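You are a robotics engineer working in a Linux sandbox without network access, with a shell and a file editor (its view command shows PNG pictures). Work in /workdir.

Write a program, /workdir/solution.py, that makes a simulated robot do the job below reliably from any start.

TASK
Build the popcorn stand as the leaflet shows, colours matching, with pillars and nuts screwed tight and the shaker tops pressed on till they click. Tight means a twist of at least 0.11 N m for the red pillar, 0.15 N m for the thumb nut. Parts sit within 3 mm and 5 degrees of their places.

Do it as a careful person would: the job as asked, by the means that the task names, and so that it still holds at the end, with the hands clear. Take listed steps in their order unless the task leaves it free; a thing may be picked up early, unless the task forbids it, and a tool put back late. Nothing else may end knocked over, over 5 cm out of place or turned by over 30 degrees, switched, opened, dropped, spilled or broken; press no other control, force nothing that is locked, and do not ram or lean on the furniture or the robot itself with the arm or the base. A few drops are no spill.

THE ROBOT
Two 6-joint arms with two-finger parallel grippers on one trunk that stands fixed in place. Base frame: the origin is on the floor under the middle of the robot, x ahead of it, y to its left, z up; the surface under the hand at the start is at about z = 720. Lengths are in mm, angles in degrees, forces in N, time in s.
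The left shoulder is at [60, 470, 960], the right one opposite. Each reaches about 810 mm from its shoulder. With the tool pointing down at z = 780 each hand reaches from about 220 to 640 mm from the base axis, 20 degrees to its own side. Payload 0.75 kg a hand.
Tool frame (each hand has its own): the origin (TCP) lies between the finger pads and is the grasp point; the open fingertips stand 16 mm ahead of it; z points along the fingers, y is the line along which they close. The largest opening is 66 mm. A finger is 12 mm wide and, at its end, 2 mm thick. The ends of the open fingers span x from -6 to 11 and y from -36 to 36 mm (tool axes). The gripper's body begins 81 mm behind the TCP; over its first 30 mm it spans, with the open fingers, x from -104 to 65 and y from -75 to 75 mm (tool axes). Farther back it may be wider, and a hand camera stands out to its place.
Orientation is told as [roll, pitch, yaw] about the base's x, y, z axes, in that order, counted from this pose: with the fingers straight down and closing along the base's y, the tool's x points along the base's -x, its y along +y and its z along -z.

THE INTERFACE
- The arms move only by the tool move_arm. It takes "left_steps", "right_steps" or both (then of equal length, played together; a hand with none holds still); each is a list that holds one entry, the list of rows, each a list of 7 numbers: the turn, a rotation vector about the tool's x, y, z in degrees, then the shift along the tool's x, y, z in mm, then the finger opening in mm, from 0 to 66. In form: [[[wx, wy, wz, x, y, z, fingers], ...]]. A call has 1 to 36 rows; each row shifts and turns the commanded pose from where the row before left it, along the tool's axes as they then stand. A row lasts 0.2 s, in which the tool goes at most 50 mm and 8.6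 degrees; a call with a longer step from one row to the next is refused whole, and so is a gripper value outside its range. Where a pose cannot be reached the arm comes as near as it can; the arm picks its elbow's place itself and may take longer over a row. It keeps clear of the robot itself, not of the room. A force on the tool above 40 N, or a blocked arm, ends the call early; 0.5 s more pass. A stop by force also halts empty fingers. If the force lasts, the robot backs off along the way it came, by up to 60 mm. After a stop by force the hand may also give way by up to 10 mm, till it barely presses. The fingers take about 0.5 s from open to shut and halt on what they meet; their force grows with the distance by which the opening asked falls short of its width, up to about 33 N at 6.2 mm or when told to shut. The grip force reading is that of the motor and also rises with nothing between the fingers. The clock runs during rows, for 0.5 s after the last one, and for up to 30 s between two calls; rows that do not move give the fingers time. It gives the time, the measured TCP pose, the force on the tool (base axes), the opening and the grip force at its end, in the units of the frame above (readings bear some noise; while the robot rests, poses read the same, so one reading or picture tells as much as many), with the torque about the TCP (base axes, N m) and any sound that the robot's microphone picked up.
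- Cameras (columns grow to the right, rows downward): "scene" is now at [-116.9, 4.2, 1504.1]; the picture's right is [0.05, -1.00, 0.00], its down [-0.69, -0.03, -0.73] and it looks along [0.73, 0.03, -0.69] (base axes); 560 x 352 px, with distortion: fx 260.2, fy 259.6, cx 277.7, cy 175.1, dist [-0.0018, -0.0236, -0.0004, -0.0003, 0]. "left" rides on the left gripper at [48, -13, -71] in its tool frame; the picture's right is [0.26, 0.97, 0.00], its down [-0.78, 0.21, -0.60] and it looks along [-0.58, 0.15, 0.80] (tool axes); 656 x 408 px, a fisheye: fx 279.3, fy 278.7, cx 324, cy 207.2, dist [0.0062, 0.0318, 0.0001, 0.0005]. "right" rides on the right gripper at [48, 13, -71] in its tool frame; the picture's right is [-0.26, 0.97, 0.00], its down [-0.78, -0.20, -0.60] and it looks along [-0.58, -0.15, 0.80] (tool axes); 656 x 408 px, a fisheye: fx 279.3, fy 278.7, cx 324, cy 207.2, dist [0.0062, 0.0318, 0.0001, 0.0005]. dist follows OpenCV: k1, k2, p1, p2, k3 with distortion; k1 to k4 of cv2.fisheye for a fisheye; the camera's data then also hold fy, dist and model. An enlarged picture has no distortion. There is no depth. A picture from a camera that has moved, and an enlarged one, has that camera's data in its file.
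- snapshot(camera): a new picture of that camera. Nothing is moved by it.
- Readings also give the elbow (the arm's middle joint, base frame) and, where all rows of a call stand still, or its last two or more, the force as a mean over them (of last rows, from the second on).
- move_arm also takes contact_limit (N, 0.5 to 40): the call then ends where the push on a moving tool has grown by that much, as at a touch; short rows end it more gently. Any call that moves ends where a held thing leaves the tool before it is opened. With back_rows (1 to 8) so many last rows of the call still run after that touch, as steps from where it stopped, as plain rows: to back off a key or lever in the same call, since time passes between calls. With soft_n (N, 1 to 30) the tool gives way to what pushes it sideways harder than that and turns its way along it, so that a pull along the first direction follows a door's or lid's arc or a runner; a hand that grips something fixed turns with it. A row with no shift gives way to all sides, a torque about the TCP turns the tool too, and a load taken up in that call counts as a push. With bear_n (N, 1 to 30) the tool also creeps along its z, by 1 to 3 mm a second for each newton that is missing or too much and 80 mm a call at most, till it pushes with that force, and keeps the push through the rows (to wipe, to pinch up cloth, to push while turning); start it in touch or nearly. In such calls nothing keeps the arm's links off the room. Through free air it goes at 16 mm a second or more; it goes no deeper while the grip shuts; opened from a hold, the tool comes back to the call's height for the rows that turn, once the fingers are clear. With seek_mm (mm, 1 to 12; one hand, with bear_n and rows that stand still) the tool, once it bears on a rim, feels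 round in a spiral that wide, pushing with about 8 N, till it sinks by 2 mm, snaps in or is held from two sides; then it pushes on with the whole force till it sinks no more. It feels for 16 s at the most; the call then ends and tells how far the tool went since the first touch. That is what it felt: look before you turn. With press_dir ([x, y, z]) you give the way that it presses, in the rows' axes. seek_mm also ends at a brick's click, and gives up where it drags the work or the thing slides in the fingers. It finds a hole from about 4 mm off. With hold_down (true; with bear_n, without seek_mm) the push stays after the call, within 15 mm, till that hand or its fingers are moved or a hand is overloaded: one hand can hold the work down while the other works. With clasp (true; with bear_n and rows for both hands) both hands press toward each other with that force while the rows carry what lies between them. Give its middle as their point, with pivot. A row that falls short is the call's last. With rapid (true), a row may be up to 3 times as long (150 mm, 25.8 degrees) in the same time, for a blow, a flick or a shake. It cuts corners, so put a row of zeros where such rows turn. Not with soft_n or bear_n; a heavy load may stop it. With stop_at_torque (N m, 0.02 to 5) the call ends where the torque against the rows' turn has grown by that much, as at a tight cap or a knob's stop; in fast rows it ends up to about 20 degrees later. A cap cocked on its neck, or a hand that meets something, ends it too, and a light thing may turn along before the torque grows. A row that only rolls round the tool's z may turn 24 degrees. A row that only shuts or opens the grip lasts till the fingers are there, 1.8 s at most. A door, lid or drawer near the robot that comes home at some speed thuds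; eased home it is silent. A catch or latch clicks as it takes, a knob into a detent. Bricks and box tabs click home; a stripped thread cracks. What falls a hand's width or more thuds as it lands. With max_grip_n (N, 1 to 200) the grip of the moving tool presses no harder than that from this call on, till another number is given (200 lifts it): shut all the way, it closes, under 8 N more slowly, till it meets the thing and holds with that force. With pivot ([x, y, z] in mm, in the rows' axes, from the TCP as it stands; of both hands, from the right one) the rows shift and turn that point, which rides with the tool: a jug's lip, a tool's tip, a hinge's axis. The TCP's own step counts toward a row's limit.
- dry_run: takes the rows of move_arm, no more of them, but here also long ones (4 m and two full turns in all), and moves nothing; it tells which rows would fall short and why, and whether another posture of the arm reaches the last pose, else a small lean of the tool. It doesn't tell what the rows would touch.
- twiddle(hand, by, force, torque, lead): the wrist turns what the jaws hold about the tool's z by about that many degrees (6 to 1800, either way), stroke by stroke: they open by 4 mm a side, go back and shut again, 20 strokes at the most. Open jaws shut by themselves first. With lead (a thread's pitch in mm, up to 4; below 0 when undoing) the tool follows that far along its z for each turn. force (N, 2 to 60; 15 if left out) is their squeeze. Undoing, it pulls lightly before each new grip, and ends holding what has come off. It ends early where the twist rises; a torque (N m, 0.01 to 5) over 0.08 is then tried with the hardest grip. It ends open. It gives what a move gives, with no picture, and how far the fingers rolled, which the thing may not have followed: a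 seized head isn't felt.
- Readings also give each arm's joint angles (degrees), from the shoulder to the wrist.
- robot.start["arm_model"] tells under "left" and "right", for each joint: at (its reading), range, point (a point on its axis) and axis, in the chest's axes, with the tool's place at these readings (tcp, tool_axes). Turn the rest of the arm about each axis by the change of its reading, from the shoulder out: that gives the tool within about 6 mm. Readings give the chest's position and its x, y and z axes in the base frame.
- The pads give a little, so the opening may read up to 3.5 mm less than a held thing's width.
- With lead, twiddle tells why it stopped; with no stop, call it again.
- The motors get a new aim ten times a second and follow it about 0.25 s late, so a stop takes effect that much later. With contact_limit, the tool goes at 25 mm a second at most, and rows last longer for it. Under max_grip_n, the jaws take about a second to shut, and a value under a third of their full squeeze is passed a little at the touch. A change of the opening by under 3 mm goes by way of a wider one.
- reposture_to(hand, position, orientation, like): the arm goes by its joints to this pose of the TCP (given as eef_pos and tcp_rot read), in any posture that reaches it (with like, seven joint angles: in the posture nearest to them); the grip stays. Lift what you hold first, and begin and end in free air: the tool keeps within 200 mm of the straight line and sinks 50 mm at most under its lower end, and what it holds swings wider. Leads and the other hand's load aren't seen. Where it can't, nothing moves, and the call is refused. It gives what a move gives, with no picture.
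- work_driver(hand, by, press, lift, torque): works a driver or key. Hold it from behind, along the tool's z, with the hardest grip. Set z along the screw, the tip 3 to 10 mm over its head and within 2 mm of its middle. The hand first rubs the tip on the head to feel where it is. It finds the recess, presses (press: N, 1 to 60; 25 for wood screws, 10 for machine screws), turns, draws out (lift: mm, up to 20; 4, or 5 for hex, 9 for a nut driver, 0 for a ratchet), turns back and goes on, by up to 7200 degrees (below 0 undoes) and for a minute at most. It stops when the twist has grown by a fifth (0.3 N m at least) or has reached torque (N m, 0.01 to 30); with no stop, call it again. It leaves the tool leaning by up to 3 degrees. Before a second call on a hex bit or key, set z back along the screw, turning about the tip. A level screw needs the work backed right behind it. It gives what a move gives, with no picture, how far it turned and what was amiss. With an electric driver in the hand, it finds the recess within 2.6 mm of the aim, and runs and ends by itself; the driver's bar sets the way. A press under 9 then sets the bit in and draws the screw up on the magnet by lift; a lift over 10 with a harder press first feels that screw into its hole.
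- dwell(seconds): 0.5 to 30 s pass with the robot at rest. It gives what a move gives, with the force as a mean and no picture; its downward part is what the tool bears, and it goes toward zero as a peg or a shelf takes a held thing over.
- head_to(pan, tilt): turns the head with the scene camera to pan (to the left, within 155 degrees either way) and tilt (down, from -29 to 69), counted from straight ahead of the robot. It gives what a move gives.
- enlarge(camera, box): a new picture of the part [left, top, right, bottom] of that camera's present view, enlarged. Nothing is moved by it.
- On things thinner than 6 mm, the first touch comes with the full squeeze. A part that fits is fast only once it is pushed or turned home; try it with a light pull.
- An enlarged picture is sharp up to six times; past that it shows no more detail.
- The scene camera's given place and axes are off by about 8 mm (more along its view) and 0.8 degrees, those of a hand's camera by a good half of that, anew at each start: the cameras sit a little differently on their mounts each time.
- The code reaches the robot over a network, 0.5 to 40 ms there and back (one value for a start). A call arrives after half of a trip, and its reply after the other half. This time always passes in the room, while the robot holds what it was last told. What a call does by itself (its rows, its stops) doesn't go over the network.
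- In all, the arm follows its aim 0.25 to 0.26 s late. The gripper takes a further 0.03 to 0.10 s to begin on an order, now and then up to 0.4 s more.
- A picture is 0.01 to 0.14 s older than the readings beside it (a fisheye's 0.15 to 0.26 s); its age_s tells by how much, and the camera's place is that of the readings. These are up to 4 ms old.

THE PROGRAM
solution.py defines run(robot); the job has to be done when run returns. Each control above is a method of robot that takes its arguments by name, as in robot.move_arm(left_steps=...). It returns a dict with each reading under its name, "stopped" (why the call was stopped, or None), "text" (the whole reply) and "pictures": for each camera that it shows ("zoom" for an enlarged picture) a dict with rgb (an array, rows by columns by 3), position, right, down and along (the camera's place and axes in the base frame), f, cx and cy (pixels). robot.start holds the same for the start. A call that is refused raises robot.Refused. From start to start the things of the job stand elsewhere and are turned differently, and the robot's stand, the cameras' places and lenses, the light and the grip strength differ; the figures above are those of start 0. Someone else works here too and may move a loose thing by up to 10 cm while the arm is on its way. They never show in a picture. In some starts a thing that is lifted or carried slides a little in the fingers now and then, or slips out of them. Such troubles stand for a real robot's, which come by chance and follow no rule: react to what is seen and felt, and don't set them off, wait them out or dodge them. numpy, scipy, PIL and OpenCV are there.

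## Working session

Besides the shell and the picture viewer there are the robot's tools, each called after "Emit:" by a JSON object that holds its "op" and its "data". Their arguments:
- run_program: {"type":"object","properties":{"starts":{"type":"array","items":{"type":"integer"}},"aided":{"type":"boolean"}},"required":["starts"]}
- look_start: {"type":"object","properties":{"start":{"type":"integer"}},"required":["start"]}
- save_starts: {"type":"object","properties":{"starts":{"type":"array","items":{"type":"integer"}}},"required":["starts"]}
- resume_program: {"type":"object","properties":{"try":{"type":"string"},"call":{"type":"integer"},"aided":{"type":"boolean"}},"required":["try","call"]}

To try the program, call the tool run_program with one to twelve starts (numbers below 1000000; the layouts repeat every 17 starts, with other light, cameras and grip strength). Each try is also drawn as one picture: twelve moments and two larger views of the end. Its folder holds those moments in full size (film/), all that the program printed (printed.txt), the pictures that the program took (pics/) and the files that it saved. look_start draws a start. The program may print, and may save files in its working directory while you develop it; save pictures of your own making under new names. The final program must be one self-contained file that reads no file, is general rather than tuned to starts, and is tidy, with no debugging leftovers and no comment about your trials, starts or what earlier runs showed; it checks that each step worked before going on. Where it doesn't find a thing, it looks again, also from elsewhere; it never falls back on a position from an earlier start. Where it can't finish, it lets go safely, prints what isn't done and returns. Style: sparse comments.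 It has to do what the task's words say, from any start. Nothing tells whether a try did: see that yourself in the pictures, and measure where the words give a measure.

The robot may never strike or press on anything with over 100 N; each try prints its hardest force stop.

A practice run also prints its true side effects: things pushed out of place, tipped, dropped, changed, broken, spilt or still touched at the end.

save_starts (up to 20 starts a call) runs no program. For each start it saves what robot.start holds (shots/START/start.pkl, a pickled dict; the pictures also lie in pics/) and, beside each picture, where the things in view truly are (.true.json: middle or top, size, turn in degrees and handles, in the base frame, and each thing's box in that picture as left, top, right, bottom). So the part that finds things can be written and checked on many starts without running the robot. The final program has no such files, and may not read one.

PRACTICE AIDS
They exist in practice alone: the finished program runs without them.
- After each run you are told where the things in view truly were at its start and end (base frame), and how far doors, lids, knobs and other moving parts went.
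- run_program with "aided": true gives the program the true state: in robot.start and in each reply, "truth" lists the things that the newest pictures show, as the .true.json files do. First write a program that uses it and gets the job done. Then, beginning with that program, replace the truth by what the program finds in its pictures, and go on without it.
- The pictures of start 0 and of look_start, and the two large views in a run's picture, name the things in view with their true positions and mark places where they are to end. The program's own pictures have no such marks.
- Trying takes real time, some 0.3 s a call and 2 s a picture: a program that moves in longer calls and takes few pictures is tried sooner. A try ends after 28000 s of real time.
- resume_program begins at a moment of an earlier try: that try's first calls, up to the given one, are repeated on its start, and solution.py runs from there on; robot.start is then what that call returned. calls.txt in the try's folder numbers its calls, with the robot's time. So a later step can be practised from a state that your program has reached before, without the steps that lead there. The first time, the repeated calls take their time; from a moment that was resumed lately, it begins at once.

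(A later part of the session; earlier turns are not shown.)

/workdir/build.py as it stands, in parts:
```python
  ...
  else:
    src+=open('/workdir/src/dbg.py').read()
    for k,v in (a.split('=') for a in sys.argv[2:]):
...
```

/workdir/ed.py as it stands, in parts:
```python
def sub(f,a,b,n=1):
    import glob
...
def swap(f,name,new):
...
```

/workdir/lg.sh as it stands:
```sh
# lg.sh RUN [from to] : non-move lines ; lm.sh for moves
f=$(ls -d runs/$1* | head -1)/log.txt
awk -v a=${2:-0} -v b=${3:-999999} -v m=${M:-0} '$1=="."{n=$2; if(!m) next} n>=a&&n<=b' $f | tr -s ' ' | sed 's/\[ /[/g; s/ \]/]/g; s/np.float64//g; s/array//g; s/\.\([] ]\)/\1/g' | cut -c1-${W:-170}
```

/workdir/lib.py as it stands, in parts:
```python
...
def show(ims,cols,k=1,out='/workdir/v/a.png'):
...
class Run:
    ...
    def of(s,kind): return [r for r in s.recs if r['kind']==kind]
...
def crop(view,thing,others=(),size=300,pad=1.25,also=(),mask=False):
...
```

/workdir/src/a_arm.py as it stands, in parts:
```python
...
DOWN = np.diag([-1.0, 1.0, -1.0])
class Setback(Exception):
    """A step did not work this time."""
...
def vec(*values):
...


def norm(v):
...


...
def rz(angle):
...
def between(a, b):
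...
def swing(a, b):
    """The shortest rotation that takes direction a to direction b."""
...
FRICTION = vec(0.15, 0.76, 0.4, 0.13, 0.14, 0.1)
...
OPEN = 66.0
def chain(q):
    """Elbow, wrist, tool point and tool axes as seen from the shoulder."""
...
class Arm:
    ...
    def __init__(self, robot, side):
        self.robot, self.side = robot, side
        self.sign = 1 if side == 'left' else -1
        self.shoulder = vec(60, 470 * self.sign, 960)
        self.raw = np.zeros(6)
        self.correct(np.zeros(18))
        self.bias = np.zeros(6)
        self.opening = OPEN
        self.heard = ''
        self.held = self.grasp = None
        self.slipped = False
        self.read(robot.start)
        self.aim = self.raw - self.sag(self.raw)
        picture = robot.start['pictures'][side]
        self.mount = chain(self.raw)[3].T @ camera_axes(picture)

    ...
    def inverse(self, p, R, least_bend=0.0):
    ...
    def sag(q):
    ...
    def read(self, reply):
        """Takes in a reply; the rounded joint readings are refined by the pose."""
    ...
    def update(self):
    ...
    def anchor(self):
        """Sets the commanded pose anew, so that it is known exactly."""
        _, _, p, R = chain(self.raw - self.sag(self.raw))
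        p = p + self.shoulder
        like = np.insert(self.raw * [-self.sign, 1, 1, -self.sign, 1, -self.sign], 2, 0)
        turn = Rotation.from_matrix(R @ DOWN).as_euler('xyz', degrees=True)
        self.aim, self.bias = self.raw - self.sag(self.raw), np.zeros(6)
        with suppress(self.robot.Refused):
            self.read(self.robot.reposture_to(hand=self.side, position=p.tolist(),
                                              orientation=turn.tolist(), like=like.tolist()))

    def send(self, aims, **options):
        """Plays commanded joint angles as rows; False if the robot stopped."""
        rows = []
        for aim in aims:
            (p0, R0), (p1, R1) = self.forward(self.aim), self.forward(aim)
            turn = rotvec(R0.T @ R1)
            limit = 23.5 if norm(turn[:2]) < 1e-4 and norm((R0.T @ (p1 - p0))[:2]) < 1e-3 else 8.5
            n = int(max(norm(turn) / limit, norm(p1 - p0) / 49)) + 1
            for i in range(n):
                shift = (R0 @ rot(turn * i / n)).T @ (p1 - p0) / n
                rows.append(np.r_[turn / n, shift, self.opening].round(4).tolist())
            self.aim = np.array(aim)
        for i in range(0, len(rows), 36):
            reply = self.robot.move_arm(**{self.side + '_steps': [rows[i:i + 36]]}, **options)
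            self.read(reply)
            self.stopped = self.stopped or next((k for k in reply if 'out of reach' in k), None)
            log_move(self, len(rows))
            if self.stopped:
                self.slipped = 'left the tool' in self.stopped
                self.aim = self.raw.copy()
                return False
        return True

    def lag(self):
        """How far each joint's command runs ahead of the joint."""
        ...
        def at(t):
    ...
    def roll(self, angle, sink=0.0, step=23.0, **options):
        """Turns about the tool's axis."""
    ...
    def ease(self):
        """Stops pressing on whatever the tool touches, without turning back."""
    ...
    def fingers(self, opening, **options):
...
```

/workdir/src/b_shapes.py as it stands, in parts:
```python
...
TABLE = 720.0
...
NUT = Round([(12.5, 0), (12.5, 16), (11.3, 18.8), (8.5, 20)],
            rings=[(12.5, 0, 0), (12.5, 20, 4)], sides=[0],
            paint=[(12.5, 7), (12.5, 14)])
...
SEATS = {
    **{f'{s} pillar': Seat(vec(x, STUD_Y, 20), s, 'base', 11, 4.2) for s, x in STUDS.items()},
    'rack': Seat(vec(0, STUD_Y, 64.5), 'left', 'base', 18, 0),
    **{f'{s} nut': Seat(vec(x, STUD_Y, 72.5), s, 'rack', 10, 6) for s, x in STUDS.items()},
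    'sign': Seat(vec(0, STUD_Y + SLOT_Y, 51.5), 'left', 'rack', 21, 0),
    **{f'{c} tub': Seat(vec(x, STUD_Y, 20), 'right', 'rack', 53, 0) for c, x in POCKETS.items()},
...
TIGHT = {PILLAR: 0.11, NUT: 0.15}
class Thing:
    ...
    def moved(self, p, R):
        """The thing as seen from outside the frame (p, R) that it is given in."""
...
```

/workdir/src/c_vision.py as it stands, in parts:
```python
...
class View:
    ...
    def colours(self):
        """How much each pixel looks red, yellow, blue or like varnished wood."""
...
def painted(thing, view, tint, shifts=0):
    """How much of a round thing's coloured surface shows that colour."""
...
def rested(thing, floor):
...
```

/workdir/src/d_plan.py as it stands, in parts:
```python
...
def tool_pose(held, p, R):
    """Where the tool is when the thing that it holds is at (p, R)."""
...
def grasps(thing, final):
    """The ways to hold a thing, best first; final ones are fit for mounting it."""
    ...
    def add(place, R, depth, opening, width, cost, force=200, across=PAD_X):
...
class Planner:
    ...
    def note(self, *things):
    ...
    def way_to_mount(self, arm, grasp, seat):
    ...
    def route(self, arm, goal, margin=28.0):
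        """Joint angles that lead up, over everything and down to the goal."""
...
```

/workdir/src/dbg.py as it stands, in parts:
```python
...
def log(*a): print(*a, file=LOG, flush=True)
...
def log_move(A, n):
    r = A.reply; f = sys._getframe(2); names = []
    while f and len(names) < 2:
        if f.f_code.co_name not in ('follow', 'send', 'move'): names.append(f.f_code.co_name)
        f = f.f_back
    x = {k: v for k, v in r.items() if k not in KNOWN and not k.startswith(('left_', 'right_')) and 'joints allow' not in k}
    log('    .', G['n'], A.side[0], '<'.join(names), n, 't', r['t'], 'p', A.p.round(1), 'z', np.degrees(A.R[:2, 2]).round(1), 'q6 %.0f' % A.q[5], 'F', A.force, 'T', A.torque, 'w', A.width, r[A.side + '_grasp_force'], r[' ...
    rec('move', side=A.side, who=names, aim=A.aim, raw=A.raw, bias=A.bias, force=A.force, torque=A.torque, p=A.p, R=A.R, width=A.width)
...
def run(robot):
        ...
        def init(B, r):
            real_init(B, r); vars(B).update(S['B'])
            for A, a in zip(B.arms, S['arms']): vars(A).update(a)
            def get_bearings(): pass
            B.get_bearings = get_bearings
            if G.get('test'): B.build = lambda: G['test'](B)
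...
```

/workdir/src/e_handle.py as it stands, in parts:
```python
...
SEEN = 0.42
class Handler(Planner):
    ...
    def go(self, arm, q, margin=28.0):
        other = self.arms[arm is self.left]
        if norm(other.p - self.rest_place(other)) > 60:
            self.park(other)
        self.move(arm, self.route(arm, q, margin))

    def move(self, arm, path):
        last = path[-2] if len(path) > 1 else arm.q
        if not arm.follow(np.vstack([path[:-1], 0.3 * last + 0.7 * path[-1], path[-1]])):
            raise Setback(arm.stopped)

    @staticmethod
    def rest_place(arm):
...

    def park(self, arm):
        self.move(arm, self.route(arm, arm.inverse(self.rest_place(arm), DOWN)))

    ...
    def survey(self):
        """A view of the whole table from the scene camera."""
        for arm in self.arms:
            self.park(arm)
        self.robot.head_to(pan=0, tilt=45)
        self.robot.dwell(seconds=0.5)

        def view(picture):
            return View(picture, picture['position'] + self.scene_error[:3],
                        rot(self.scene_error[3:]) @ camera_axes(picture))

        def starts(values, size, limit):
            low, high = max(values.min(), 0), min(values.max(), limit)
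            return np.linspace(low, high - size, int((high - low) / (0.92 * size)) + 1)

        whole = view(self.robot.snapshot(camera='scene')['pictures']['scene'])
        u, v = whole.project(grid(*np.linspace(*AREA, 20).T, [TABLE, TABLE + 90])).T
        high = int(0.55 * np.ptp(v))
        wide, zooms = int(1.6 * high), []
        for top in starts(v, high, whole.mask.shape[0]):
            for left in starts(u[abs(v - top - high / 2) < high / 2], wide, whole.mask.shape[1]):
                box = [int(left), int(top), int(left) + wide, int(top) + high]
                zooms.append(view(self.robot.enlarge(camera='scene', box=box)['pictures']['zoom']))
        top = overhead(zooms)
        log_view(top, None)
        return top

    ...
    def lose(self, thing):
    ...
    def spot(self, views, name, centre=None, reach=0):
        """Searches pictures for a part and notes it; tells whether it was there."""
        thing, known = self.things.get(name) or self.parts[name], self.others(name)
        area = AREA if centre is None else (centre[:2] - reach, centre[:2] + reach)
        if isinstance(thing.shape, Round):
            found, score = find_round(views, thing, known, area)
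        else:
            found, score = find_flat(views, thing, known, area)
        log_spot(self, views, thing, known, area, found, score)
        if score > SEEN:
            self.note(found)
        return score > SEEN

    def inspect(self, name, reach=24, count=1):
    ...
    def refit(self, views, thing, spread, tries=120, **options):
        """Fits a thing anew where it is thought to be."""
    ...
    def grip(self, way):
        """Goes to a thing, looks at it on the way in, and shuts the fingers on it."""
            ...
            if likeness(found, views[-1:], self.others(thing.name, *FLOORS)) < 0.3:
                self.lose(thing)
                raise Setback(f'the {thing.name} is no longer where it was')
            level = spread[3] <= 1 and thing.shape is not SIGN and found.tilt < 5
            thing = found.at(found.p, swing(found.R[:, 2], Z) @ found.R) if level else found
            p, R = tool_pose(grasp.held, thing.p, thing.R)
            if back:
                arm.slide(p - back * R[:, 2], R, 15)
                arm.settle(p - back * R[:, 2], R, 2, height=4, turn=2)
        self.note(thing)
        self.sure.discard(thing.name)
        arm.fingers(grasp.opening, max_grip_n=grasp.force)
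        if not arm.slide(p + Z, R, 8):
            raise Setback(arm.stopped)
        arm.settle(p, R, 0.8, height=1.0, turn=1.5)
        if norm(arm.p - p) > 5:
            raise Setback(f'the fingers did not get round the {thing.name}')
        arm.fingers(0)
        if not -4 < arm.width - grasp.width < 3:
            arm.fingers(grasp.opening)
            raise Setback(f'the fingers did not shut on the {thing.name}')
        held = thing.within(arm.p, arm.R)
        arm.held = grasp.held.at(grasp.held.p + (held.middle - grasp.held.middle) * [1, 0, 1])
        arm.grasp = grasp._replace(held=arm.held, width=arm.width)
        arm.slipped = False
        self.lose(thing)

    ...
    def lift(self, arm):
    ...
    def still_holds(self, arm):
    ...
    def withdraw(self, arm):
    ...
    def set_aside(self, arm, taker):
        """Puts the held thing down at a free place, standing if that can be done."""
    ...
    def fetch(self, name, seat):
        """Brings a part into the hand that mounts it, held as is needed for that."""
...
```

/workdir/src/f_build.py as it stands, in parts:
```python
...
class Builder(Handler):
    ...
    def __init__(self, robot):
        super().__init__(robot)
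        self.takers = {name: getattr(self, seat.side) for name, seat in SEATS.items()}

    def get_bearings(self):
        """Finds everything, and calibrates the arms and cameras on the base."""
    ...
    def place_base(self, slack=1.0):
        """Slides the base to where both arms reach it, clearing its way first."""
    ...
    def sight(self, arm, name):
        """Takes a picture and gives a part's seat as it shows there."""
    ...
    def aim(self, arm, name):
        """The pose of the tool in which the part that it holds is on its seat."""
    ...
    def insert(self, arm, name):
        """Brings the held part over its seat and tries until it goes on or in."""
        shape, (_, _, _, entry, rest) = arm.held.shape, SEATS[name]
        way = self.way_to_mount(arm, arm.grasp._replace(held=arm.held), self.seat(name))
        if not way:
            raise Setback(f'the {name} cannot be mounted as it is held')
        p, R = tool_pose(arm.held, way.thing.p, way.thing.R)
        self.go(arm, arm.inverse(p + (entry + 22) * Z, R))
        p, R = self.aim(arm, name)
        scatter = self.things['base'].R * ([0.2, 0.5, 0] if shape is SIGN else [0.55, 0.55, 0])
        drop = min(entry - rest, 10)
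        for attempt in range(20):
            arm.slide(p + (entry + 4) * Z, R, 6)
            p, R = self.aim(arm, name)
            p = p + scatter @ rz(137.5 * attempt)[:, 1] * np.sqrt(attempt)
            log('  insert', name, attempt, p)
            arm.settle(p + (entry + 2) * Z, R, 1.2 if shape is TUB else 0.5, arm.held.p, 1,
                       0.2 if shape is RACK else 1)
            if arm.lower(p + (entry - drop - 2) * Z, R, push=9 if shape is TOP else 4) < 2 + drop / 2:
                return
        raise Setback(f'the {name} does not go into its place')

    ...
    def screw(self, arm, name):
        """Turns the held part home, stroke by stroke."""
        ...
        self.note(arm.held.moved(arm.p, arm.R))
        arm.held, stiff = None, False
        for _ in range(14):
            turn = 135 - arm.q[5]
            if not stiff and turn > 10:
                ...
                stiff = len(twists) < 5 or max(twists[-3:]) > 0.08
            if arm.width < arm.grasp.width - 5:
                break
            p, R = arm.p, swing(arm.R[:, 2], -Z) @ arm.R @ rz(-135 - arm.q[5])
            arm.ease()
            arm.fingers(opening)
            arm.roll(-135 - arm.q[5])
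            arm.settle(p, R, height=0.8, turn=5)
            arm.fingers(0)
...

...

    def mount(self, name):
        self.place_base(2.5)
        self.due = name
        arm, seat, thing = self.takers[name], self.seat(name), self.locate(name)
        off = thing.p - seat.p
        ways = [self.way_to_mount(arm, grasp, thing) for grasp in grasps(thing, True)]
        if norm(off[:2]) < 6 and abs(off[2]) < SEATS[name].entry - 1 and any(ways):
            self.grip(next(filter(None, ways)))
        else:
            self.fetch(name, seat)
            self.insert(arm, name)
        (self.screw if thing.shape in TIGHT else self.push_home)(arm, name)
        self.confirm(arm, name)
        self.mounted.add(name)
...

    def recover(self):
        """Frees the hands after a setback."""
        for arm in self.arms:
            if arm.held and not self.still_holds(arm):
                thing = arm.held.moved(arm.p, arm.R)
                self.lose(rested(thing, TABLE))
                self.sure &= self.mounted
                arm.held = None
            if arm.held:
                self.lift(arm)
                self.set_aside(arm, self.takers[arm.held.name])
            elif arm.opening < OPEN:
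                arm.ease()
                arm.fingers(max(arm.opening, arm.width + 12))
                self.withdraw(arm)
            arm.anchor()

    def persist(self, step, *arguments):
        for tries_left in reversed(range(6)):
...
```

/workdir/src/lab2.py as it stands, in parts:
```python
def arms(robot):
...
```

```bash
cd /workdir && export OMP_NUM_THREADS=1 OPENBLAS_NUM_THREADS=1
python - <<'E'
from ed import *
sub('a',"        self.slipped = False\n        self.read(robot.start)","        self.slipped, self.adrift = False, True\n        self.read(robot.start)")
sub('a',"        self.aim, self.bias = self.raw - self.sag(self.raw), np.zeros(6)\n        with suppress(self.robot.Refused):\n            self.read(self.robot.reposture_to(hand=self.side, position=p.tolist(),\n                                              orientation=turn.tolist(), like=like.tolist()))",
"        with suppress(self.robot.Refused):\n            self.read(self.robot.reposture_to(hand=self.side, position=(p + self.shoulder).tolist(),\n                                              orientation=turn.tolist(), like=like.tolist()))\n            self.aim, self.bias, self.adrift = aim, np.zeros(6), False")
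sub('a',"        _, _, p, R = chain(self.raw - self.sag(self.raw))\n        p = p + self.shoulder\n","        aim = self.raw - self.sag(self.raw)\n        _, _, p, R = chain(aim)\n")
sub('a',"                self.aim = self.raw.copy()\n","                self.aim, self.adrift = self.raw.copy(), True\n")
sub('e',"""            self.park(other)
        self.move(arm, self.route(arm, q, margin))
""","""            self.park(other)
        self.travel(arm, q, margin)

    def travel(self, arm, q, margin=28.0):
        if arm.adrift or (abs(arm.lag()) - FRICTION).max() > 1:
            arm.anchor()
        self.move(arm, self.route(arm, q, margin))
""")
sub('e',"self.move(arm, self.route(arm, arm.inverse(self.rest_place(arm), DOWN)))","self.travel(arm, arm.inverse(self.rest_place(arm), DOWN))")
sub('e',"        if norm(other.p - self.rest_place(other)) > 60:\n            self.park(other)\n","        self.park(other)\n")
sub('e',"        other = self.arms[arm is self.left]\n        self.park(other)\n","        self.park(self.arms[arm is self.left])\n")
sub('e',"    def park(self, arm):\n        self.travel(","    def parked(self, arm):\n        return norm(arm.p - self.rest_place(arm)) < 40\n\n    def park(self, arm):\n        if not self.parked(arm):\n            self.travel(")
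sub('e',"""height=4, turn=2)
""","""height=4, turn=2)
                if norm(p - back * R[:, 2] - arm.p) > 7:
                    raise Setback(f'the hand does not get to the {thing.name}')
""")
sub('e',"""        if score > SEEN:
            self.note(found)
        return score > SEEN
""","""        there = score > (0.62 if thing.shape is NUT and centre is not None else SEEN)
        if there:
            self.note(found)
        return there
""")
sub('f',"        for arm in self.arms:\n            arm.anchor()\n        top = self.survey()","        self.things, self.scene_error = {}, np.zeros(6)\n        top = self.survey()")
sub('f',"for name, seat in SEATS.items()}\n","for name, seat in SEATS.items()}\n        self.begun = set()\n")
sub('f',"        p, R = self.aim(arm, name)\n        scatter","        self.begun.add(name)\n        p, R = self.aim(arm, name)\n        scatter")
sub('f',"        arm.held, stiff = None, False\n","        arm.held, stiff = None, False\n        lowest = self.seat(name).p[2] + 22\n")
sub('f',"            p, R = arm.p, swing(arm.R[:, 2], -Z) @ arm.R @ rz(-135 - arm.q[5])\n            arm.ease()\n            arm.fingers(opening)\n            arm.roll(-135 - arm.q[5])\n",
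"            p = vec(*arm.p[:2], max(arm.p[2], lowest))\n            R = swing(arm.R[:, 2], -Z) @ arm.R @ rz(-135 - arm.q[5])\n            arm.ease()\n            arm.fingers(opening)\n            arm.roll(-135 - arm.q[5], arm.p[2] - p[2])\n")
sub('f',"""            if arm.width < arm.grasp.width - 5:
                break
""","")
sub('f',"            arm.fingers(0)\n        raise","            arm.fingers(0)\n            if arm.width < arm.grasp.width - 5:\n                break\n        raise")
swap('f','confirm','''
    def on_seat(self, arm, name):
        """A part as it is seen on or near its seat, or None, and the seat."""
        seat, view = self.sight(arm, name)
        fits = [self.refit([view], seat.at(seat.p + height * Z), spread) for height, spread in (
            (0, (0.7, 0.7, 2, 2, 2, 0.3)), (min(SEATS[name].entry, 14) / 2, (2, 2, 4, 5, 5, 1)))]
        found, score = fits[int(fits[1][1] > fits[0][1] + 0.1)]
        if isinstance(seat.shape, Round):
            score *= min(2 * painted(found, view, view.colours[seat.colour]), 1)
        log('  on seat', name, round(score, 2), found.middle - seat.middle, between(found.R[:, 2], seat.R[:, 2]).round(1))
        return found if score > 0.4 else None, seat

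    def confirm(self, arm, name):
        found, seat = self.on_seat(arm, name)
        if not found:
            raise Setback(f'the {name} is not in its place')
        if norm(found.middle - seat.middle) > 4 or between(found.R[:, 2], seat.R[:, 2]) > 4:
            raise Setback(f'the {name} does not sit right')

    def regain(self, arm, name):
        """Grips a part that was left on its seat; False if it is not there."""
        seat = self.seat(name)
        self.note(seat)
        way = next(filter(None, (self.way_to_mount(arm, g, seat) for g in grasps(seat, True))), None)
        if not way:
            raise Setback(f'the place of the {name} cannot be reached')
        p, R = tool_pose(way.grasp.held, way.thing.p, way.thing.R)
        self.go(arm, arm.inverse(p - 65 * R[:, 2], R, 12))
        found, seat = self.on_seat(arm, name)
        if not found:
            self.begun.discard(name)
            self.lose(rested(seat, TABLE))
            return False
        self.grip(way._replace(thing=found.at(found.p, found.R @ seat.R.T @ way.thing.R)))
        return True
''')
swap('f','mount','''
    def mount(self, name):
        self.place_base(2.5)
        self.due, arm = name, self.takers[name]
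        if name not in self.begun or not self.regain(arm, name):
            self.fetch(name, self.seat(name))
            self.insert(arm, name)
        (self.screw if arm.held.shape in TIGHT else self.push_home)(arm, name)
        self.confirm(arm, name)
        self.mounted.add(name)
        self.sure.add(name)
        self.note(self.seat(name))
''')
swap('f','recover','''
    def recover(self):
        """Frees the hands after a setback, and doubts where things are."""
        self.sure &= self.mounted
        for arm in self.arms:
            if arm.held and not self.still_holds(arm):
                self.lose(rested(arm.held.moved(arm.p, arm.R), TABLE))
                arm.held = None
            if arm.held:
                self.begun.discard(arm.held.name)
                self.lift(arm)
                self.set_aside(arm, self.takers[arm.held.name])
            elif arm.opening < OPEN and not self.parked(arm):
                arm.ease()
                arm.fingers(max(arm.opening, arm.width + 12))
                self.withdraw(arm)
            arm.adrift = True
''')
sub('src/dbg.py',"and 'joints allow' not in k}","and 'joints allow' not in k and k != 'stops so far'}")
sub('src/dbg.py',"vars(A).update(a)","vars(A).update(a, adrift=True)")
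E
python build.py dev "from=031:left nut" most=4
```

```text
resume at call 483
1901 lines
```

Emit:
{"op": "resume_program", "data": {"try": "031_start14", "call": 483, "aided": true}}

```text
start 14: the program ran to its end; ended at 1469 s after 745 calls; force stops 1, the hardest at 43 N; side effects: none; picture: runs/032_start14/film.png
truly, at the start (base frame, mm): popcorn stand base middle [557.0, -3.0, 736.0], turned -85.0 degrees; tub rack middle [558.0, 295.0, 749.0], turned -90.0 degrees; popcorn sign middle [658.0, 295.0, 775.0], turned -90.0 degrees; blue striped popcorn tub middle [789.0, -388.0, 763.0], turned -41.0 degrees; salt shaker middle [641.0, -285.0, 762.0], turned 178.0 degrees; yellow striped popcorn tub middle [632.0, -203.0, 772.0], turned 29.0 degrees; cheese shaker middle [581.0, -482.0, 753.0], turned -157.0 degrees; red striped popcorn tub middle [320.0, -306.0, 763.0], turned -126.0 degrees; chilli shaker middle [456.0, -209.0, 762.0], turned 2.0 degrees; red pillar middle [450.0, 479.0, 751.0], turned -1.0 degrees; thumb nut middle [395.0, 184.0, 730.0], turned -54.0 degrees; red pillar middle [363.0, 300.0, 751.0], turned 64.0 degrees; thumb nut middle [378.0, -37.0, 730.0], turned 7.0 degrees; blue shaker top middle [552.0, -411.0, 737.0], turned -33.0 degrees; yellow shaker top middle [463.0, -490.0, 728.0], turned -113.0 degrees; red shaker top middle [475.0, -313.0, 737.0], turned 103.0 degrees
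truly, at the end (base frame, mm): popcorn stand base middle [321.0, -28.0, 736.0], turned -92.0 degrees; tub rack middle [351.0, -29.0, 788.0], turned -91.0 degrees; popcorn sign middle [388.0, -30.0, 820.0], turned -91.0 degrees; blue striped popcorn tub middle [345.0, 38.0, 783.0], turned 153.0 degrees; salt shaker middle [641.0, -285.0, 762.0], turned 178.0 degrees; yellow striped popcorn tub middle [632.0, -203.0, 772.0], turned 29.0 degrees; cheese shaker middle [581.0, -482.0, 753.0], turned -157.0 degrees; red striped popcorn tub middle [320.0, -306.0, 763.0], turned -126.0 degrees; chilli shaker middle [456.0, -209.0, 762.0], turned 2.0 degrees; thumb nut middle [347.0, 90.0, 802.0], turned -8.0 degrees; red pillar middle [340.0, -147.0, 771.0], turned 80.0 degrees; thumb nut middle [340.0, -147.0, 802.0], turned -158.0 degrees; blue shaker top middle [552.0, -411.0, 737.0], turned -33.0 degrees; yellow shaker top middle [463.0, -490.0, 728.0], turned -113.0 degrees; red shaker top middle [475.0, -313.0, 737.0], turned 103.0 degrees; grey parts board middle [550.0, 294.0, 733.0], turned -90.0 degrees
t 1469.0 ['598 the left nut does not get tight', '956 the blue tub is not in its place', '1049 the blue tub is nowhere to be seen', '1141 the blue tub is nowhere to be seen', '1228 the blue tub is nowhere to be seen']
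```

```bash
cd /workdir && W=130 bash lg.sh 032 0 975 | grep -v -e "fit.* sight" -e "fit.* grip" -e "check_hold.*nut"; M=1 W=125 bash lg.sh 032 545 598 | grep -e "roll<" -e "w 2[0-9].* 2[0-9]" | grep -v -e ease | tail -42
```

```text
STEP 483 t 0 real 118 get_bearings
STEP 483 t 0 real 118 place_base
STEP 483 t 0 real 118 mount left nut
 spot 487 left nut 0.87 [400.3 183.6 730.3] tilt 10 ERR [5.3 -0.4 0.3] tilt 0
 insert left nut 0 [340.12 87 811.36]
 insert left nut 1 [341.42 85.69 811.07]
SETBACK 598 the left nut does not get tight
STEP 601 t 757.3 real 238 mount left nut
 spot 607 base 0.90 [321.1 -30.5 729.6] tilt 1 ERR [1.1 -2.5 -0.9] tilt 0 yaw 0.1
 fit 612 on_seat left nut 0.81 d [0.9 0.5 -0.2] r [0.8 -0.8 -0] ERR [4.3 1.2 0.1] tilt 0
 fit 612 on_seat left nut 0.81 d [1 0.2 -4.3] r [1.7 -0.9 -0] ERR [4.4 0.9 1] tilt 0
 on seat left nut 0.81 [0.86 0.54 -0.16] 1.1
 tight left nut [0.13 0.18 0.29 0.3]
 fit 637 on_seat left nut 0.74 d [0.9 0.7 0.3] r [1.1 0 -0] ERR [5.3 1 0.2] tilt 0
 fit 637 on_seat left nut 0.78 d [1 0.9 -5] r [2.3 0 -0] ERR [5.4 1.2 -0.1] tilt 0
 on seat left nut 0.74 [0.92 0.69 0.33] 1.1
STEP 637 t 796.2 real 269 mount right nut
 spot 642 right nut 0.91 [384.4 -395.5 730.6] tilt 0 ERR [1.4 -2.5 0.6] tilt 0
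 spot 642 yellow top 0.80 [465.3 -493.4 728.4] tilt 1 ERR [2.3 -3.4 0.4] tilt 0
 insert right nut 0 [339.4 -150.75 814.47]
 tight right nut [0.21 0.21 0.26 0.24]
 fit 730 on_seat right nut 0.76 d [-0.6 0.3 0.3] r [-0.2 -0.2 0] ERR [2.4 -2.2 0.8] tilt 0
 fit 730 on_seat right nut 0.76 d [-0.5 0.7 -3.8] r [-1.4 -0.1 0] ERR [2.5 -1.8 1.7] tilt 0
 on seat right nut 0.76 [-0.64 0.33 0.34] 0.2
STEP 730 t 924.9 real 383 mount sign
 spot 734 sign 0.72 [666.1 286.4 774.7] tilt 90 ERR [8.1 -7.6 -0.3] tilt 3 yaw -0.6
 fit 748 check_hold sign 0.68 d [4.1 -0.8 -0.1] r [0.1 -4.2 -0] ERR [6.6 -4.4 3.2] tilt 2 yaw -0.8
 fit 748 check_hold sign 0.68 d [1.4 -0.6 0.1] r [0 -7 0.1] ERR [3.9 -4.1 3.4] tilt 2 yaw -0.7
 fit 751 check_hold sign 0.69 d [4.2 -0.9 -0.5] r [0.1 -4.4 -0.1] ERR [2.7 -2.3 0.1] tilt 4 yaw -0.7
 fit 751 check_hold sign 0.69 d [4.3 -0.9 -0.5] r [0.1 -4.6 -0.1] ERR [2.7 -2.4 0.1] tilt 4 yaw -0.7
 fit 754 check_hold sign 0.62 d [1.7 -0.4 -0.4] r [0.2 -0.7 0] ERR [-0.2 -1.5 -0.1] tilt 4 yaw -0.4
 fit 754 check_hold sign 0.65 d [2.2 -0.5 -0.5] r [0.1 -1.5 0] ERR [0.3 -1.5 -0.1] tilt 4 yaw -0.4
 insert sign 0 [373.93 -31.41 823.01]
 fit 762 check_hold sign 0.67 d [1.9 -0.4 -0.2] r [0 0.6 0] ERR [0.7 -2.1 -0.4] tilt 1 yaw -0.6
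 fit 762 check_hold sign 0.67 d [2.2 -0.5 -0.2] r [0 0.4 0] ERR [1 -2.1 -0.4] tilt 1 yaw -0.6
 insert sign 1 [373.17 -31.13 822.55]
 fit 782 on_seat sign 0.61 d [1.1 0 2.7] r [0 -0.6 -0] ERR [0.7 -2.1 0.1] tilt 6 yaw -0.5
 fit 782 on_seat sign 0.62 d [1.6 -1.5 -4.4] r [0 -0.3 -0.1] ERR [1.2 -3.6 0] tilt 6 yaw -0.6
 on seat sign 0.61 [1.09 0.02 2.7] 0.6
STEP 782 t 977.5 real 430 mount blue tub
 spot 787 blue tub 0.00 [792.1 -391.5 762.2] tilt 1 ERR [3.1 -3.5 -0.8] tilt 0
 spot 793 blue tub 0.29 [792.5 -388.8 764.3] tilt 1 ERR [3.5 -0.8 1.3] tilt 0
 spot 806 blue tub 0.82 [792.2 -391.4 762] tilt 1 ERR [3.2 -3.4 -1] tilt 0
 spot 809 blue tub 0.00 [785.6 -399 745.3] tilt 85 ERR [-3.4 -11 -17.7] tilt 0
 spot 812 blue tub 0.02 [695.5 -75.1 745.5] tilt 85 ERR [-93.5 312.9 -17.5] tilt 0
 spot 816 blue tub 0.78 [793.3 -391.6 763.3] tilt 1 ERR [4.3 -3.6 0.3] tilt 0
 spot 823 blue tub 0.69 [792.3 -390.6 764.4] tilt 1 ERR [3.3 -2.6 1.4] tilt 0
 shift blue tub ('right', (3.8), ([370., -425., 762]), 0)
 fit 842 check_hold blue tub 0.97 d [0.4 -0.1 1.4] r [0.2 0.2 -0] ERR [2.3 -2.3 2.1] tilt 0
 spot 857 blue tub 0.00 [369.9 -422.8 760.8] tilt 0 ERR [2.9 -1.8 -2.2] tilt 0
 spot 864 blue tub 0.73 [369.7 -422.5 765.6] tilt 1 ERR [2.7 -1.5 2.6] tilt 0
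 spot 864 red tub 0.31 [322.2 -307.6 764.5] tilt 1 ERR [2.2 -1.6 1.5] tilt 0
 spot 864 yellow top 0.70 [464.9 -493.6 728.9] tilt 0 ERR [1.9 -3.6 0.9] tilt 0
 spot 867 blue tub 0.00 [369.7 -422.5 765.6] tilt 1 ERR [2.7 -1.5 2.6] tilt 0
 spot 879 blue tub 0.80 [369.1 -423 762.4] tilt 1 ERR [2.1 -2 -0.6] tilt 0
 spot 882 blue tub 0.00 [369.1 -423 762.4] tilt 1 ERR [2.1 -2 -0.6] tilt 0
 spot 885 blue tub 0.03 [703.5 -76.5 763] tilt 1 ERR [336.5 344.5 -0] tilt 0
 spot 889 blue tub 0.00 [369.1 -423 762.4] tilt 1 ERR [2.1 -2 -0.6] tilt 0
 spot 893 blue tub 0.00 [369.1 -423 762.4] tilt 1 ERR [2.1 -2 -0.6] tilt 0
 spot 896 blue tub 0.00 [369.1 -423 762.4] tilt 1 ERR [2.1 -2 -0.6] tilt 0
 spot 899 blue tub 0.18 [395.9 -419 753.9] tilt 88 ERR [28.9 2 -9.1] tilt 0
 spot 902 blue tub 0.10 [397.5 -419 771.4] tilt 1 ERR [30.5 2 8.4] tilt 0
 spot 905 blue tub 0.00 [369.1 -423 762.4] tilt 1 ERR [2.1 -2 -0.6] tilt 0
 spot 908 blue tub 0.47 [370.3 -424.3 763] tilt 1 ERR [3.3 -3.3 0] tilt 0
 spot 915 blue tub 0.78 [369.5 -422.8 765.6] tilt 1 ERR [2.5 -1.8 2.6] tilt 0
 spot 915 red tub 0.56 [322 -307 764] tilt 1 ERR [2 -1 1] tilt 0
 spot 915 yellow top 0.69 [464.4 -493.3 729.9] tilt 1 ERR [1.4 -3.3 1.9] tilt 0
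 fit 928 check_hold blue tub 0.79 d [-0.3 -1.2 0.4] r [-0.2 -1.2 -1] ERR [2.6 -2.7 1.9] tilt 2
 fit 928 check_hold blue tub 0.77 d [-0.3 -1.3 0.2] r [-0.1 -1.1 -0.2] ERR [2.7 -2.9 1.8] tilt 2
 fit 931 check_hold blue tub 0.83 d [0.7 -1.8 -0.4] r [1.3 -0.5 -2] ERR [3.4 -2.5 -2.2] tilt 1
 fit 934 check_hold blue tub 0.74 d [0.6 -1.3 -0.5] r [0.6 -0.8 -1.1] ERR [3.1 -1.4 -2.4] tilt 1
 fit 934 check_hold blue tub 0.82 d [0.9 -1.7 -0.6] r [1.5 -0.6 -0.2] ERR [3.4 -1.8 -2.5] tilt 1
 insert blue tub 0 [322.13 23.62 822.2]
 fit 956 on_seat blue tub 0.94 d [0.1 0.5 2] r [-1.9 0.3 0] ERR [2.1 -2.1 0.6] tilt 0
 fit 956 on_seat blue tub 0.94 d [0.1 0.8 -4.7] r [-1.5 0.2 0] ERR [2.1 -1.8 0.9] tilt 0
 on seat blue tub 0.0 [0.14 0.5 2.03] 1.9
SETBACK 956 the blue tub is not in its place
STEP 959 t 1167.5 real 594 mount blue tub
 spot 963 base 0.82 [322.8 -30.1 729.5] tilt 0 ERR [1.8 -2.1 -1] tilt 0 yaw -0.0
 spot 963 blue tub 0.00 [347.7 37.2 780.8] tilt 0 ERR [2.7 -0.8 -2.2] tilt 0
 fit 967 on_seat blue tub 0.71 d [0.4 0.1 -1.2] r [-0.9 2.3 -0] ERR [1.3 -2.6 -3] tilt 0
 fit 967 on_seat blue tub 0.72 d [0.8 0 -8.5] r [-1.1 2 -0] ERR [1.7 -2.6 -3.2] tilt 0
 on seat blue tub 0.24 [0.41 0.09 -1.23] 2.5
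 spot 975 blue tub 0.52 [349.9 39.1 785] tilt 2 ERR [4.9 1.1 2] tilt 0
  546 l roll<screw 12 t 685.7 p [340.9 85.6 815.1] z [0.2 0.1] q6 -135 F [2.4 -2.8 -0.4] T [0.19 0.08 0.02] w 34.6 0.1 
  547 l fingers<screw 2 t 686.9 p [340.8 85.7 815] z [0.3 0.2] q6 -135 F [1.9 -1 0.3] T [0.06 0.16 0.06] w 22.7 22.4 
  548 l roll<screw 12 t 689.8 p [340.5 85.7 814] z [0.3 0.1] q6 135 F [-1.3 1 -0.3] T [0.06 -0.05 -0.02] w 22.7 22.0 
  551 l roll<screw 12 t 694.6 p [341.2 85.3 814.1] z [0.6 0] q6 -135 F [0.6 -1.3 -0.8] T [-0.11 0 0.04] w 34.6 0.1 
  553 l fingers<screw 2 t 696.5 p [340.9 85.4 814.3] z [0.4 0.1] q6 -135 F [-3.1 2.8 -0.1] T [0.02 0 0] w 22.7 21.9 
  554 l roll<screw 12 t 699.4 p [341.5 85 814] z [0.5 -0.1] q6 134 F [0.1 -0.8 0.3] T [0.36 0.19 0.07] w 22.7 21.8 
  557 l roll<screw 12 t 704.0 p [341.1 85.6 813.7] z [0.3 0] q6 -134 F [-1.4 2 -0.4] T [-0.13 -0.15 -0.04] w 34.6 0.0 
  559 l fingers<screw 2 t 705.9 p [341.8 84.6 814.9] z [0.4 -0.1] q6 -135 F [-2.2 2.9 -0.3] T [-0.01 -0.04 -0.02] w 23.7 22.2
  560 l roll<screw 12 t 710.4 p [343.1 84.5 815.1] z [0.6 -0.2] q6 134 F [-0.5 0.1 -0.4] T [0.19 0.24 0.05] w 23.7 22.8 
  563 l roll<screw 12 t 715.3 p [343.6 84.3 814.6] z [0.7 -0.3] q6 -135 F [0.4 -0.9 -0.3] T [-0.09 0.03 0.01] w 34.6 0.0 
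  564 l fingers<screw 2 t 716.5 p [343.6 84.4 814.6] z [0.7 -0.3] q6 -135 F [-1.9 3 -0.2] T [-0.21 -0.25 0] w 23.7 22.2 
  565 l roll<screw 12 t 719.4 p [343.6 84.4 814.3] z [0.8 -0.2] q6 135 F [-3.3 5.2 -0.1] T [-0.25 -0.1 0.02] w 23.7 21.8 
  568 l roll<screw 12 t 724.3 p [343.2 84.8 813] z [0.8 -0.3] q6 -135 F [-1.2 0.8 -0.1] T [-0.1 -0.05 -0.01] w 34.6 0.2 
  573 l fingers<screw 2 t 728.4 p [343.3 84.6 815.1] z [-0.3 0.2] q6 -134 F [-1.8 0 -0.8] T [-0.13 -0.22 -0.05] w 23.7 22.4 
  574 l roll<screw 12 t 731.3 p [343.6 84.3 815.1] z [-0.2 0] q6 134 F [0.6 -1.9 -0.7] T [0.16 0.01 0.08] w 23.7 22.4 
  577 l roll<screw 12 t 736.1 p [344.2 83.6 815.6] z [-0.1 -0.2] q6 -134 F [-0.9 0 0.6] T [0.05 -0.02 -0.02] w 34.6 0.0 
  579 l fingers<screw 2 t 738.0 p [344.1 84.2 815.2] z [-0.2 -0.1] q6 -135 F [-1.4 1.1 0.5] T [-0.17 -0.18 0.03] w 23.7 22.3 
  580 l roll<screw 12 t 739.0 p [340.3 81.2 815.4] z [-0.3 -0.3] q6 -118 F [-2.5 -0.7 -0.9] T [0.06 -0.01 -0.13] w 22.4 21.9 
  581 l roll<screw 1 t 739.8 p [340.1 80.9 815.4] z [-0.3 -0.3] q6 -116 F [-0.1 -4.5 1.4] T [0.16 0.09 0.1] w 22.1 21.8 
  582 l roll<screw 1 t 740.5 p [339.2 80.5 815.4] z [-0.4 -0.3] q6 -113 F [-5.4 2.3 -1.1] T [-0.24 -0.18 0.15] w 21.4 21.8 
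  583 l roll<screw 1 t 741.2 p [338.9 80.4 815.3] z [-0.3 -0.3] q6 -109 F [-0.3 -2.4 4.3] T [0.05 0.09 0.15] w 21.1 21.7 
  584 l roll<screw 1 t 742.0 p [337.8 79.9 815.2] z [-0.6 -0.4] q6 -104 F [-3.8 1 2.9] T [-0.13 -0.16 -0.02] w 20.5 21.8 
  585 l roll<screw 1 t 742.7 p [337.3 79.9 815.2] z [-0.6 -0.2] q6 -100 F [-1.5 -3.8 3.2] T [0.2 0.08 0.08] w 19.8 22.3 
  586 l roll<screw 1 t 743.4 p [334.3 77.2 815.4] z [-0.6 -0.4] q6 -96 F [-1.7 -3.4 -0.1] T [0.16 0.19 0.01] w 0.0 16.8 
  587 l roll<screw 1 t 744.1 p [334.1 77.4 815.4] z [-0.6 -0.4] q6 -95 F [-1.8 3.8 -0.4] T [-0.14 -0.19 -0.04] w 0.0 17.5 sto
  588 l roll<screw 1 t 744.9 p [334.1 77.4 815.4] z [-0.7 -0.4] q6 -92 F [-2 2.8 0.2] T [-0.09 -0.12 0.01] w 0.0 17.1 
  591 l roll<screw 2 t 747.6 p [334.9 76.7 819.4] z [-0.4 -0.6] q6 -135 F [-0.8 0.4 -2.1] T [0.05 0.08 0.01] w 34.9 0.0 
```

```bash
cd /workdir && export OMP_NUM_THREADS=1 OPENBLAS_NUM_THREADS=1 && M=1 W=125 bash lg.sh 032 754 781 | grep -v fit; python - <<'E'
from lib import *
R=Run('032'); ims=[]; seen=set()
for r in R.of('fit'):
    if r['found'].name=='sign' and r['n'] not in seen and r['n'] in (737,738,741,742,748,754,762,782):
        seen.add(r['n']); v=R.view(r['views'][-1]); ims.append(crop(v,r['found'],r['known'],420))
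print(seen)
show(ims,3)
E
```

```text
  755 l settle<insert 1 t 957.1 p [373.6 -33.1 846.5] z [42.7 -1.3] q6 -101 F [1 -0.7 2.7] T [-0.17 0.12 -0.09] w 58.9 22.2 
  756 l settle<insert 1 t 957.8 p [374.5 -31.2 845.7] z [43.3 -0.9] q6 -102 F [0.1 -0.8 2] T [0.01 0.13 0.03] w 58.9 21.7 
  757 l lower<insert 1 t 958.5 p [374.1 -30.7 843.2] z [43.3 -0.9] q6 -102 F [0.4 0.6 4.2] T [0.13 0.05 0.2] w 58.9 22.1 
  758 l lower<insert 1 t 959.3 p [374.6 -30.8 842.9] z [43.5 -0.9] q6 -102 F [-1 3.6 5.8] T [0.11 0.01 0.14] w 58.9 21.8 
  759 l lower<insert 1 t 960.0 p [375.4 -31.5 842.7] z [43.7 -1.1] q6 -102 F [-0.4 1.2 6.7] T [0.18 -0.03 0.26] w 58.9 21.4 
  760 l slide<insert 1 t 960.8 p [373.4 -31.6 844.5] z [43.4 -1.1] q6 -102 F [3.2 -9.2 -4.8] T [-0.13 0.01 -0.22] w 58.9 22.6
  761 l look<sight 1 t 961.5 p [373.3 -31.4 844.6] z [43.4 -1] q6 -102 F [3.1 -7.1 -4.2] T [-0.12 0.02 -0.21] w 58.9 22.1 
 insert sign 1 [373.17 -31.13 822.55]
  763 l settle<insert 1 t 962.7 p [373.5 -32.1 847.1] z [43.9 -1.1] q6 -102 F [3.6 -9.3 -4.7] T [-0.15 0.16 -0.13] w 58.9 21.
  764 l settle<insert 1 t 963.4 p [373.2 -31.8 846.1] z [44 -1.2] q6 -103 F [2.9 -10.7 -2.6] T [0.13 0 0.26] w 58.9 21.8 
  765 l settle<insert 1 t 964.3 p [374 -31.3 846.5] z [44.3 -1.3] q6 -104 F [3.5 -8.8 -3.9] T [0.01 0 0.01] w 58.9 21.8 
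  766 l settle<insert 1 t 965.1 p [373.6 -31.4 846.6] z [44.3 -1.3] q6 -104 F [2 -6.5 -2.5] T [-0.04 0.06 0.08] w 58.9 22.7 
  767 l settle<insert 1 t 965.8 p [373 -30.1 843.9] z [44.2 -1.3] q6 -104 F [2.3 -4.9 0.6] T [0.09 0.05 0.2] w 58.9 22.1 
  768 l settle<insert 1 t 966.5 p [372.5 -30.7 844.1] z [44.1 -1.3] q6 -104 F [-1.6 6 0] T [-0.12 0 -0.2] w 58.9 22.0 
  769 l lower<insert 1 t 967.3 p [372.5 -31.7 842.1] z [44.2 -1.2] q6 -104 F [-4.1 8.8 2.1] T [-0.15 0.15 -0.13] w 58.9 22.4 
  770 l lower<insert 1 t 968.0 p [372.7 -31.3 839.8] z [44.3 -1.1] q6 -104 F [0.6 -0.4 2.2] T [0.13 -0.01 0.16] w 58.9 22.3 
  771 l lower<insert 1 t 968.7 p [372.8 -31.4 837.1] z [44.2 -1.2] q6 -104 F [-0.1 -1.8 2.7] T [0.14 0.03 0.23] w 58.9 22.6 
  772 l lower<insert 1 t 969.5 p [372.7 -30.5 834.3] z [44.2 -1.1] q6 -105 F [0.6 -1.9 2.4] T [0.13 -0.01 0.25] w 58.9 21.9 
  773 l lower<insert 1 t 970.2 p [373 -30.7 831.9] z [44.4 -1.1] q6 -105 F [-2.7 8.1 2.8] T [0.05 0.01 0.19] w 58.9 21.6 
  774 l lower<push_home 1 t 971.0 p [373 -30.6 828.2] z [44.4 -1.1] q6 -106 F [-2.9 7.5 3.1] T [0.13 0.01 0.21] w 58.9 22.2 
  775 l lower<push_home 1 t 971.7 p [373 -30.7 825.4] z [44.4 -1.2] q6 -106 F [-1.9 6.6 2.5] T [0.1 0.02 0.23] w 58.9 21.8 
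  776 l lower<push_home 1 t 972.4 p [373.4 -31.3 824.4] z [44.6 -1.3] q6 -106 F [-2 7 5.3] T [0.19 0 0.26] w 58.9 21.9 
  777 l lower<push_home 1 t 973.1 p [375 -31.3 823.6] z [44.7 -1.3] q6 -106 F [-3.8 6.7 8.4] T [0.2 -0.05 0.26] w 58.9 22.3 
  778 l ease<release 1 t 973.9 p [375 -31.4 823.6] z [44.6 -1.4] q6 -106 F [-1.5 3.5 0.1] T [-0.11 0.02 -0.17] w 58.9 21.9 
  779 l fingers<release 2 t 975.0 p [375.2 -31.4 823.9] z [44.7 -1.3] q6 -106 F [0.5 2.3 0.2] T [-0.09 0.15 -0.08] w 65.9 0.0
  780 l withdraw<release 6 t 976.8 p [332.9 -30.4 857.3] z [44.6 -1.3] q6 -107 F [2.5 -10.2 -4.8] T [-0.11 0.03 -0.21] w 65.9
  781 l look<sight 1 t 977.5 p [332.8 -30.2 857.4] z [44.6 -1.2] q6 -107 F [3.5 -10.7 -4.8] T [-0.09 0.04 -0.2] w 65.9 0.1 
 on seat sign 0.61 [1.09 0.02 2.7] 0.6
STEP 782 t 977.5 real 430 mount blue tub
pics 127 views 126
{737, 741, 748, 782, 754, 762}
```

View /workdir/v/a.png

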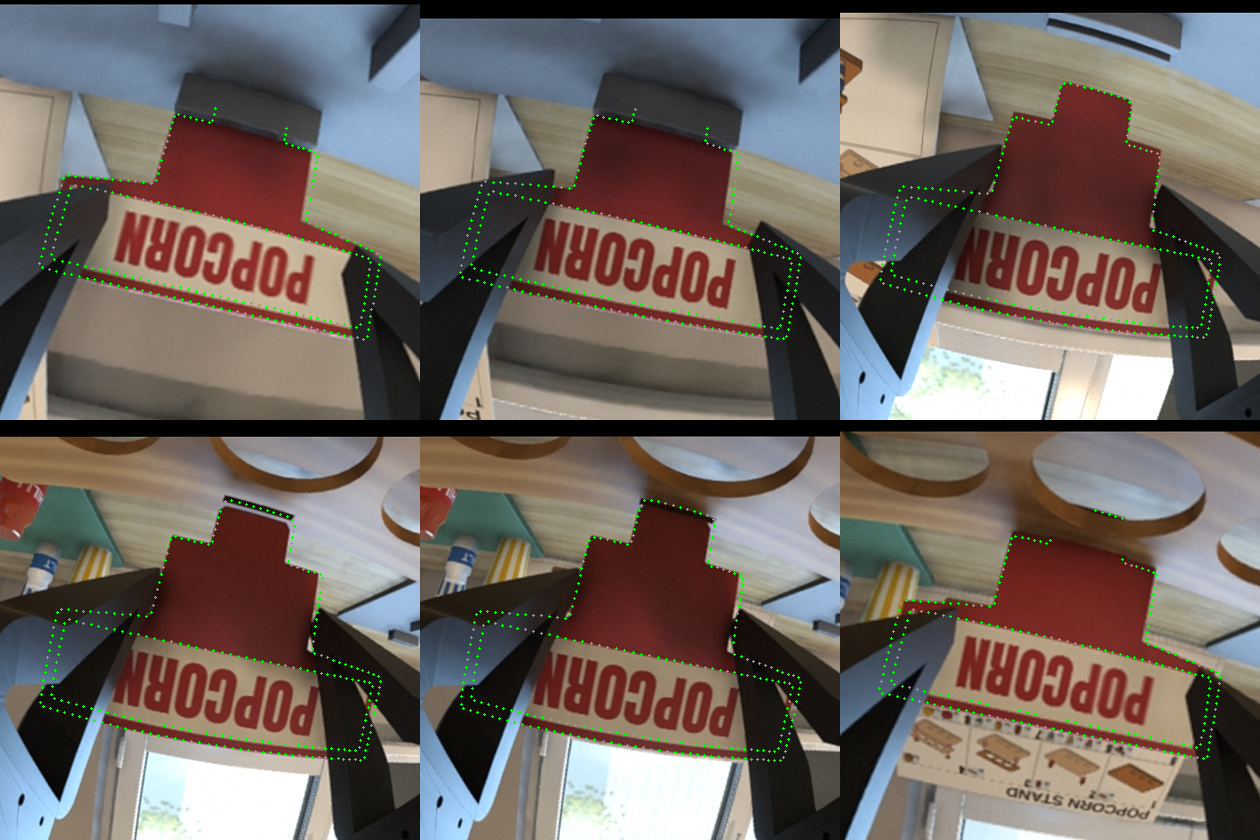

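```bash
cd /workdir && export OMP_NUM_THREADS=1 OPENBLAS_NUM_THREADS=1 && python - <<'E'
from lib import *
R=Run('032')
for r in R.of('view'):
    if 730<r['n']<790 or r['n'] in (931,956,963):
        for t in r['truth']:
            if 'sign' in t['name'] or (r['n'] in(782,956) and ('rack' in t['name'] or 'base' in t['name'])): print(r['n'],{k:v for k,v in t.items() if k not in('box','boxes')}, r['p'].round(1))
E
ls runs/032_start14 runs/032_start14/film
```

```text
pics 127 views 126
734 {'name': 'popcorn sign', 'centre': [658.0, 294.0, 775.0], 'size': [130.0, 4.0, 92.0], 'yaw': -90.0, 'tilt': 3, 'foot_top_z': [729.0, 821.0]} [628.  328.8 922.9]
737 {'name': 'popcorn sign', 'centre': [658.0, 294.0, 775.0], 'size': [130.0, 4.0, 92.0], 'yaw': -90.0, 'tilt': 3, 'foot_top_z': [729.0, 821.0]} [602.9 288.8 817.5]
741 {'name': 'popcorn sign', 'centre': [658.0, 294.0, 775.0], 'size': [130.0, 4.0, 92.0], 'yaw': -90.0, 'tilt': 3, 'foot_top_z': [729.0, 821.0]} [626.9 290.8 801.2]
748 {'name': 'popcorn sign', 'centre': [658.0, 293.0, 823.0], 'size': [130.0, 4.0, 92.0], 'yaw': -90.0, 'tilt': 2, 'foot_top_z': [776.0, 869.0]} [648.8 289.7 830.6]
751 {'name': 'popcorn sign', 'centre': [382.0, -28.0, 858.0], 'size': [130.0, 4.0, 92.0], 'yaw': -91.0, 'tilt': 4, 'foot_top_z': [811.0, 905.0]} [369.2 -29.2 864.1]
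754 {'name': 'popcorn sign', 'centre': [385.0, -31.0, 845.0], 'size': [130.0, 4.0, 92.0], 'yaw': -91.0, 'tilt': 4, 'foot_top_z': [799.0, 891.0]} [371.9 -31.8 850.8]
762 {'name': 'popcorn sign', 'centre': [386.0, -30.0, 840.0], 'size': [130.0, 4.0, 92.0], 'yaw': -91.0, 'tilt': 1, 'foot_top_z': [794.0, 886.0]} [373.3 -31.4 844.6]
782 {'name': 'popcorn stand base', 'centre': [321.0, -28.0, 736.0], 'size': [270.0, 165.0, 31.0], 'yaw': -92.0, 'tilt': 0, 'foot_top_z': [720.0, 751.0]} [332.8 -30.2 857.4]
782 {'name': 'tub rack', 'centre': [351.0, -29.0, 788.0], 'size': [266.0, 92.0, 8.0], 'yaw': -91.0, 'tilt': 0, 'foot_top_z': [784.0, 792.0]} [332.8 -30.2 857.4]
782 {'name': 'popcorn sign', 'centre': [388.0, -30.0, 820.0], 'size': [130.0, 4.0, 92.0], 'yaw': -91.0, 'tilt': 6, 'foot_top_z': [774.0, 866.0]} [332.8 -30.2 857.4]
787 {'name': 'popcorn sign', 'centre': [388.0, -30.0, 820.0], 'size': [130.0, 4.0, 92.0], 'yaw': -91.0, 'tilt': 6, 'foot_top_z': [774.0, 866.0]} [ 729.9 -410.5  888.1]
931 {'name': 'popcorn sign', 'centre': [388.0, -30.0, 820.0], 'size': [130.0, 4.0, 92.0], 'yaw': -91.0, 'tilt': 6, 'foot_top_z': [774.0, 866.0]} [325.   22.2 898.2]
956 {'name': 'popcorn stand base', 'centre': [321.0, -28.0, 736.0], 'size': [270.0, 165.0, 31.0], 'yaw': -92.0, 'tilt': 0, 'foot_top_z': [720.0, 751.0]} [318.2  24.5 875.6]
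956 {'name': 'tub rack', 'centre': [351.0, -29.0, 788.0], 'size': [266.0, 92.0, 8.0], 'yaw': -91.0, 'tilt': 0, 'foot_top_z': [784.0, 792.0]} [318.2  24.5 875.6]
956 {'name': 'popcorn sign', 'centre': [388.0, -30.0, 820.0], 'size': [130.0, 4.0, 92.0], 'yaw': -91.0, 'tilt': 6, 'foot_top_z': [774.0, 866.0]} [318.2  24.5 875.6]
963 {'name': 'popcorn sign', 'centre': [388.0, -30.0, 820.0], 'size': [130.0, 4.0, 92.0], 'yaw': -91.0, 'tilt': 6, 'foot_top_z': [774.0, 866.0]} [326.1 -21.3 921.3]
runs/032_start14:
calls.txt
film
film.png
log.txt
pics
printed.txt
rec.pkl
solution.py
top1080.png
top1170.png
top806.png
top879.png
top990.png

runs/032_start14/film:
00_411s.png
01_455s.png
02_533s.png
03_594s.png
04_662s.png
05_777s.png
06_868s.png
07_1006s.png
08_1084s.png
09_1199s.png
10_1369s.png
11_1469s.png
```

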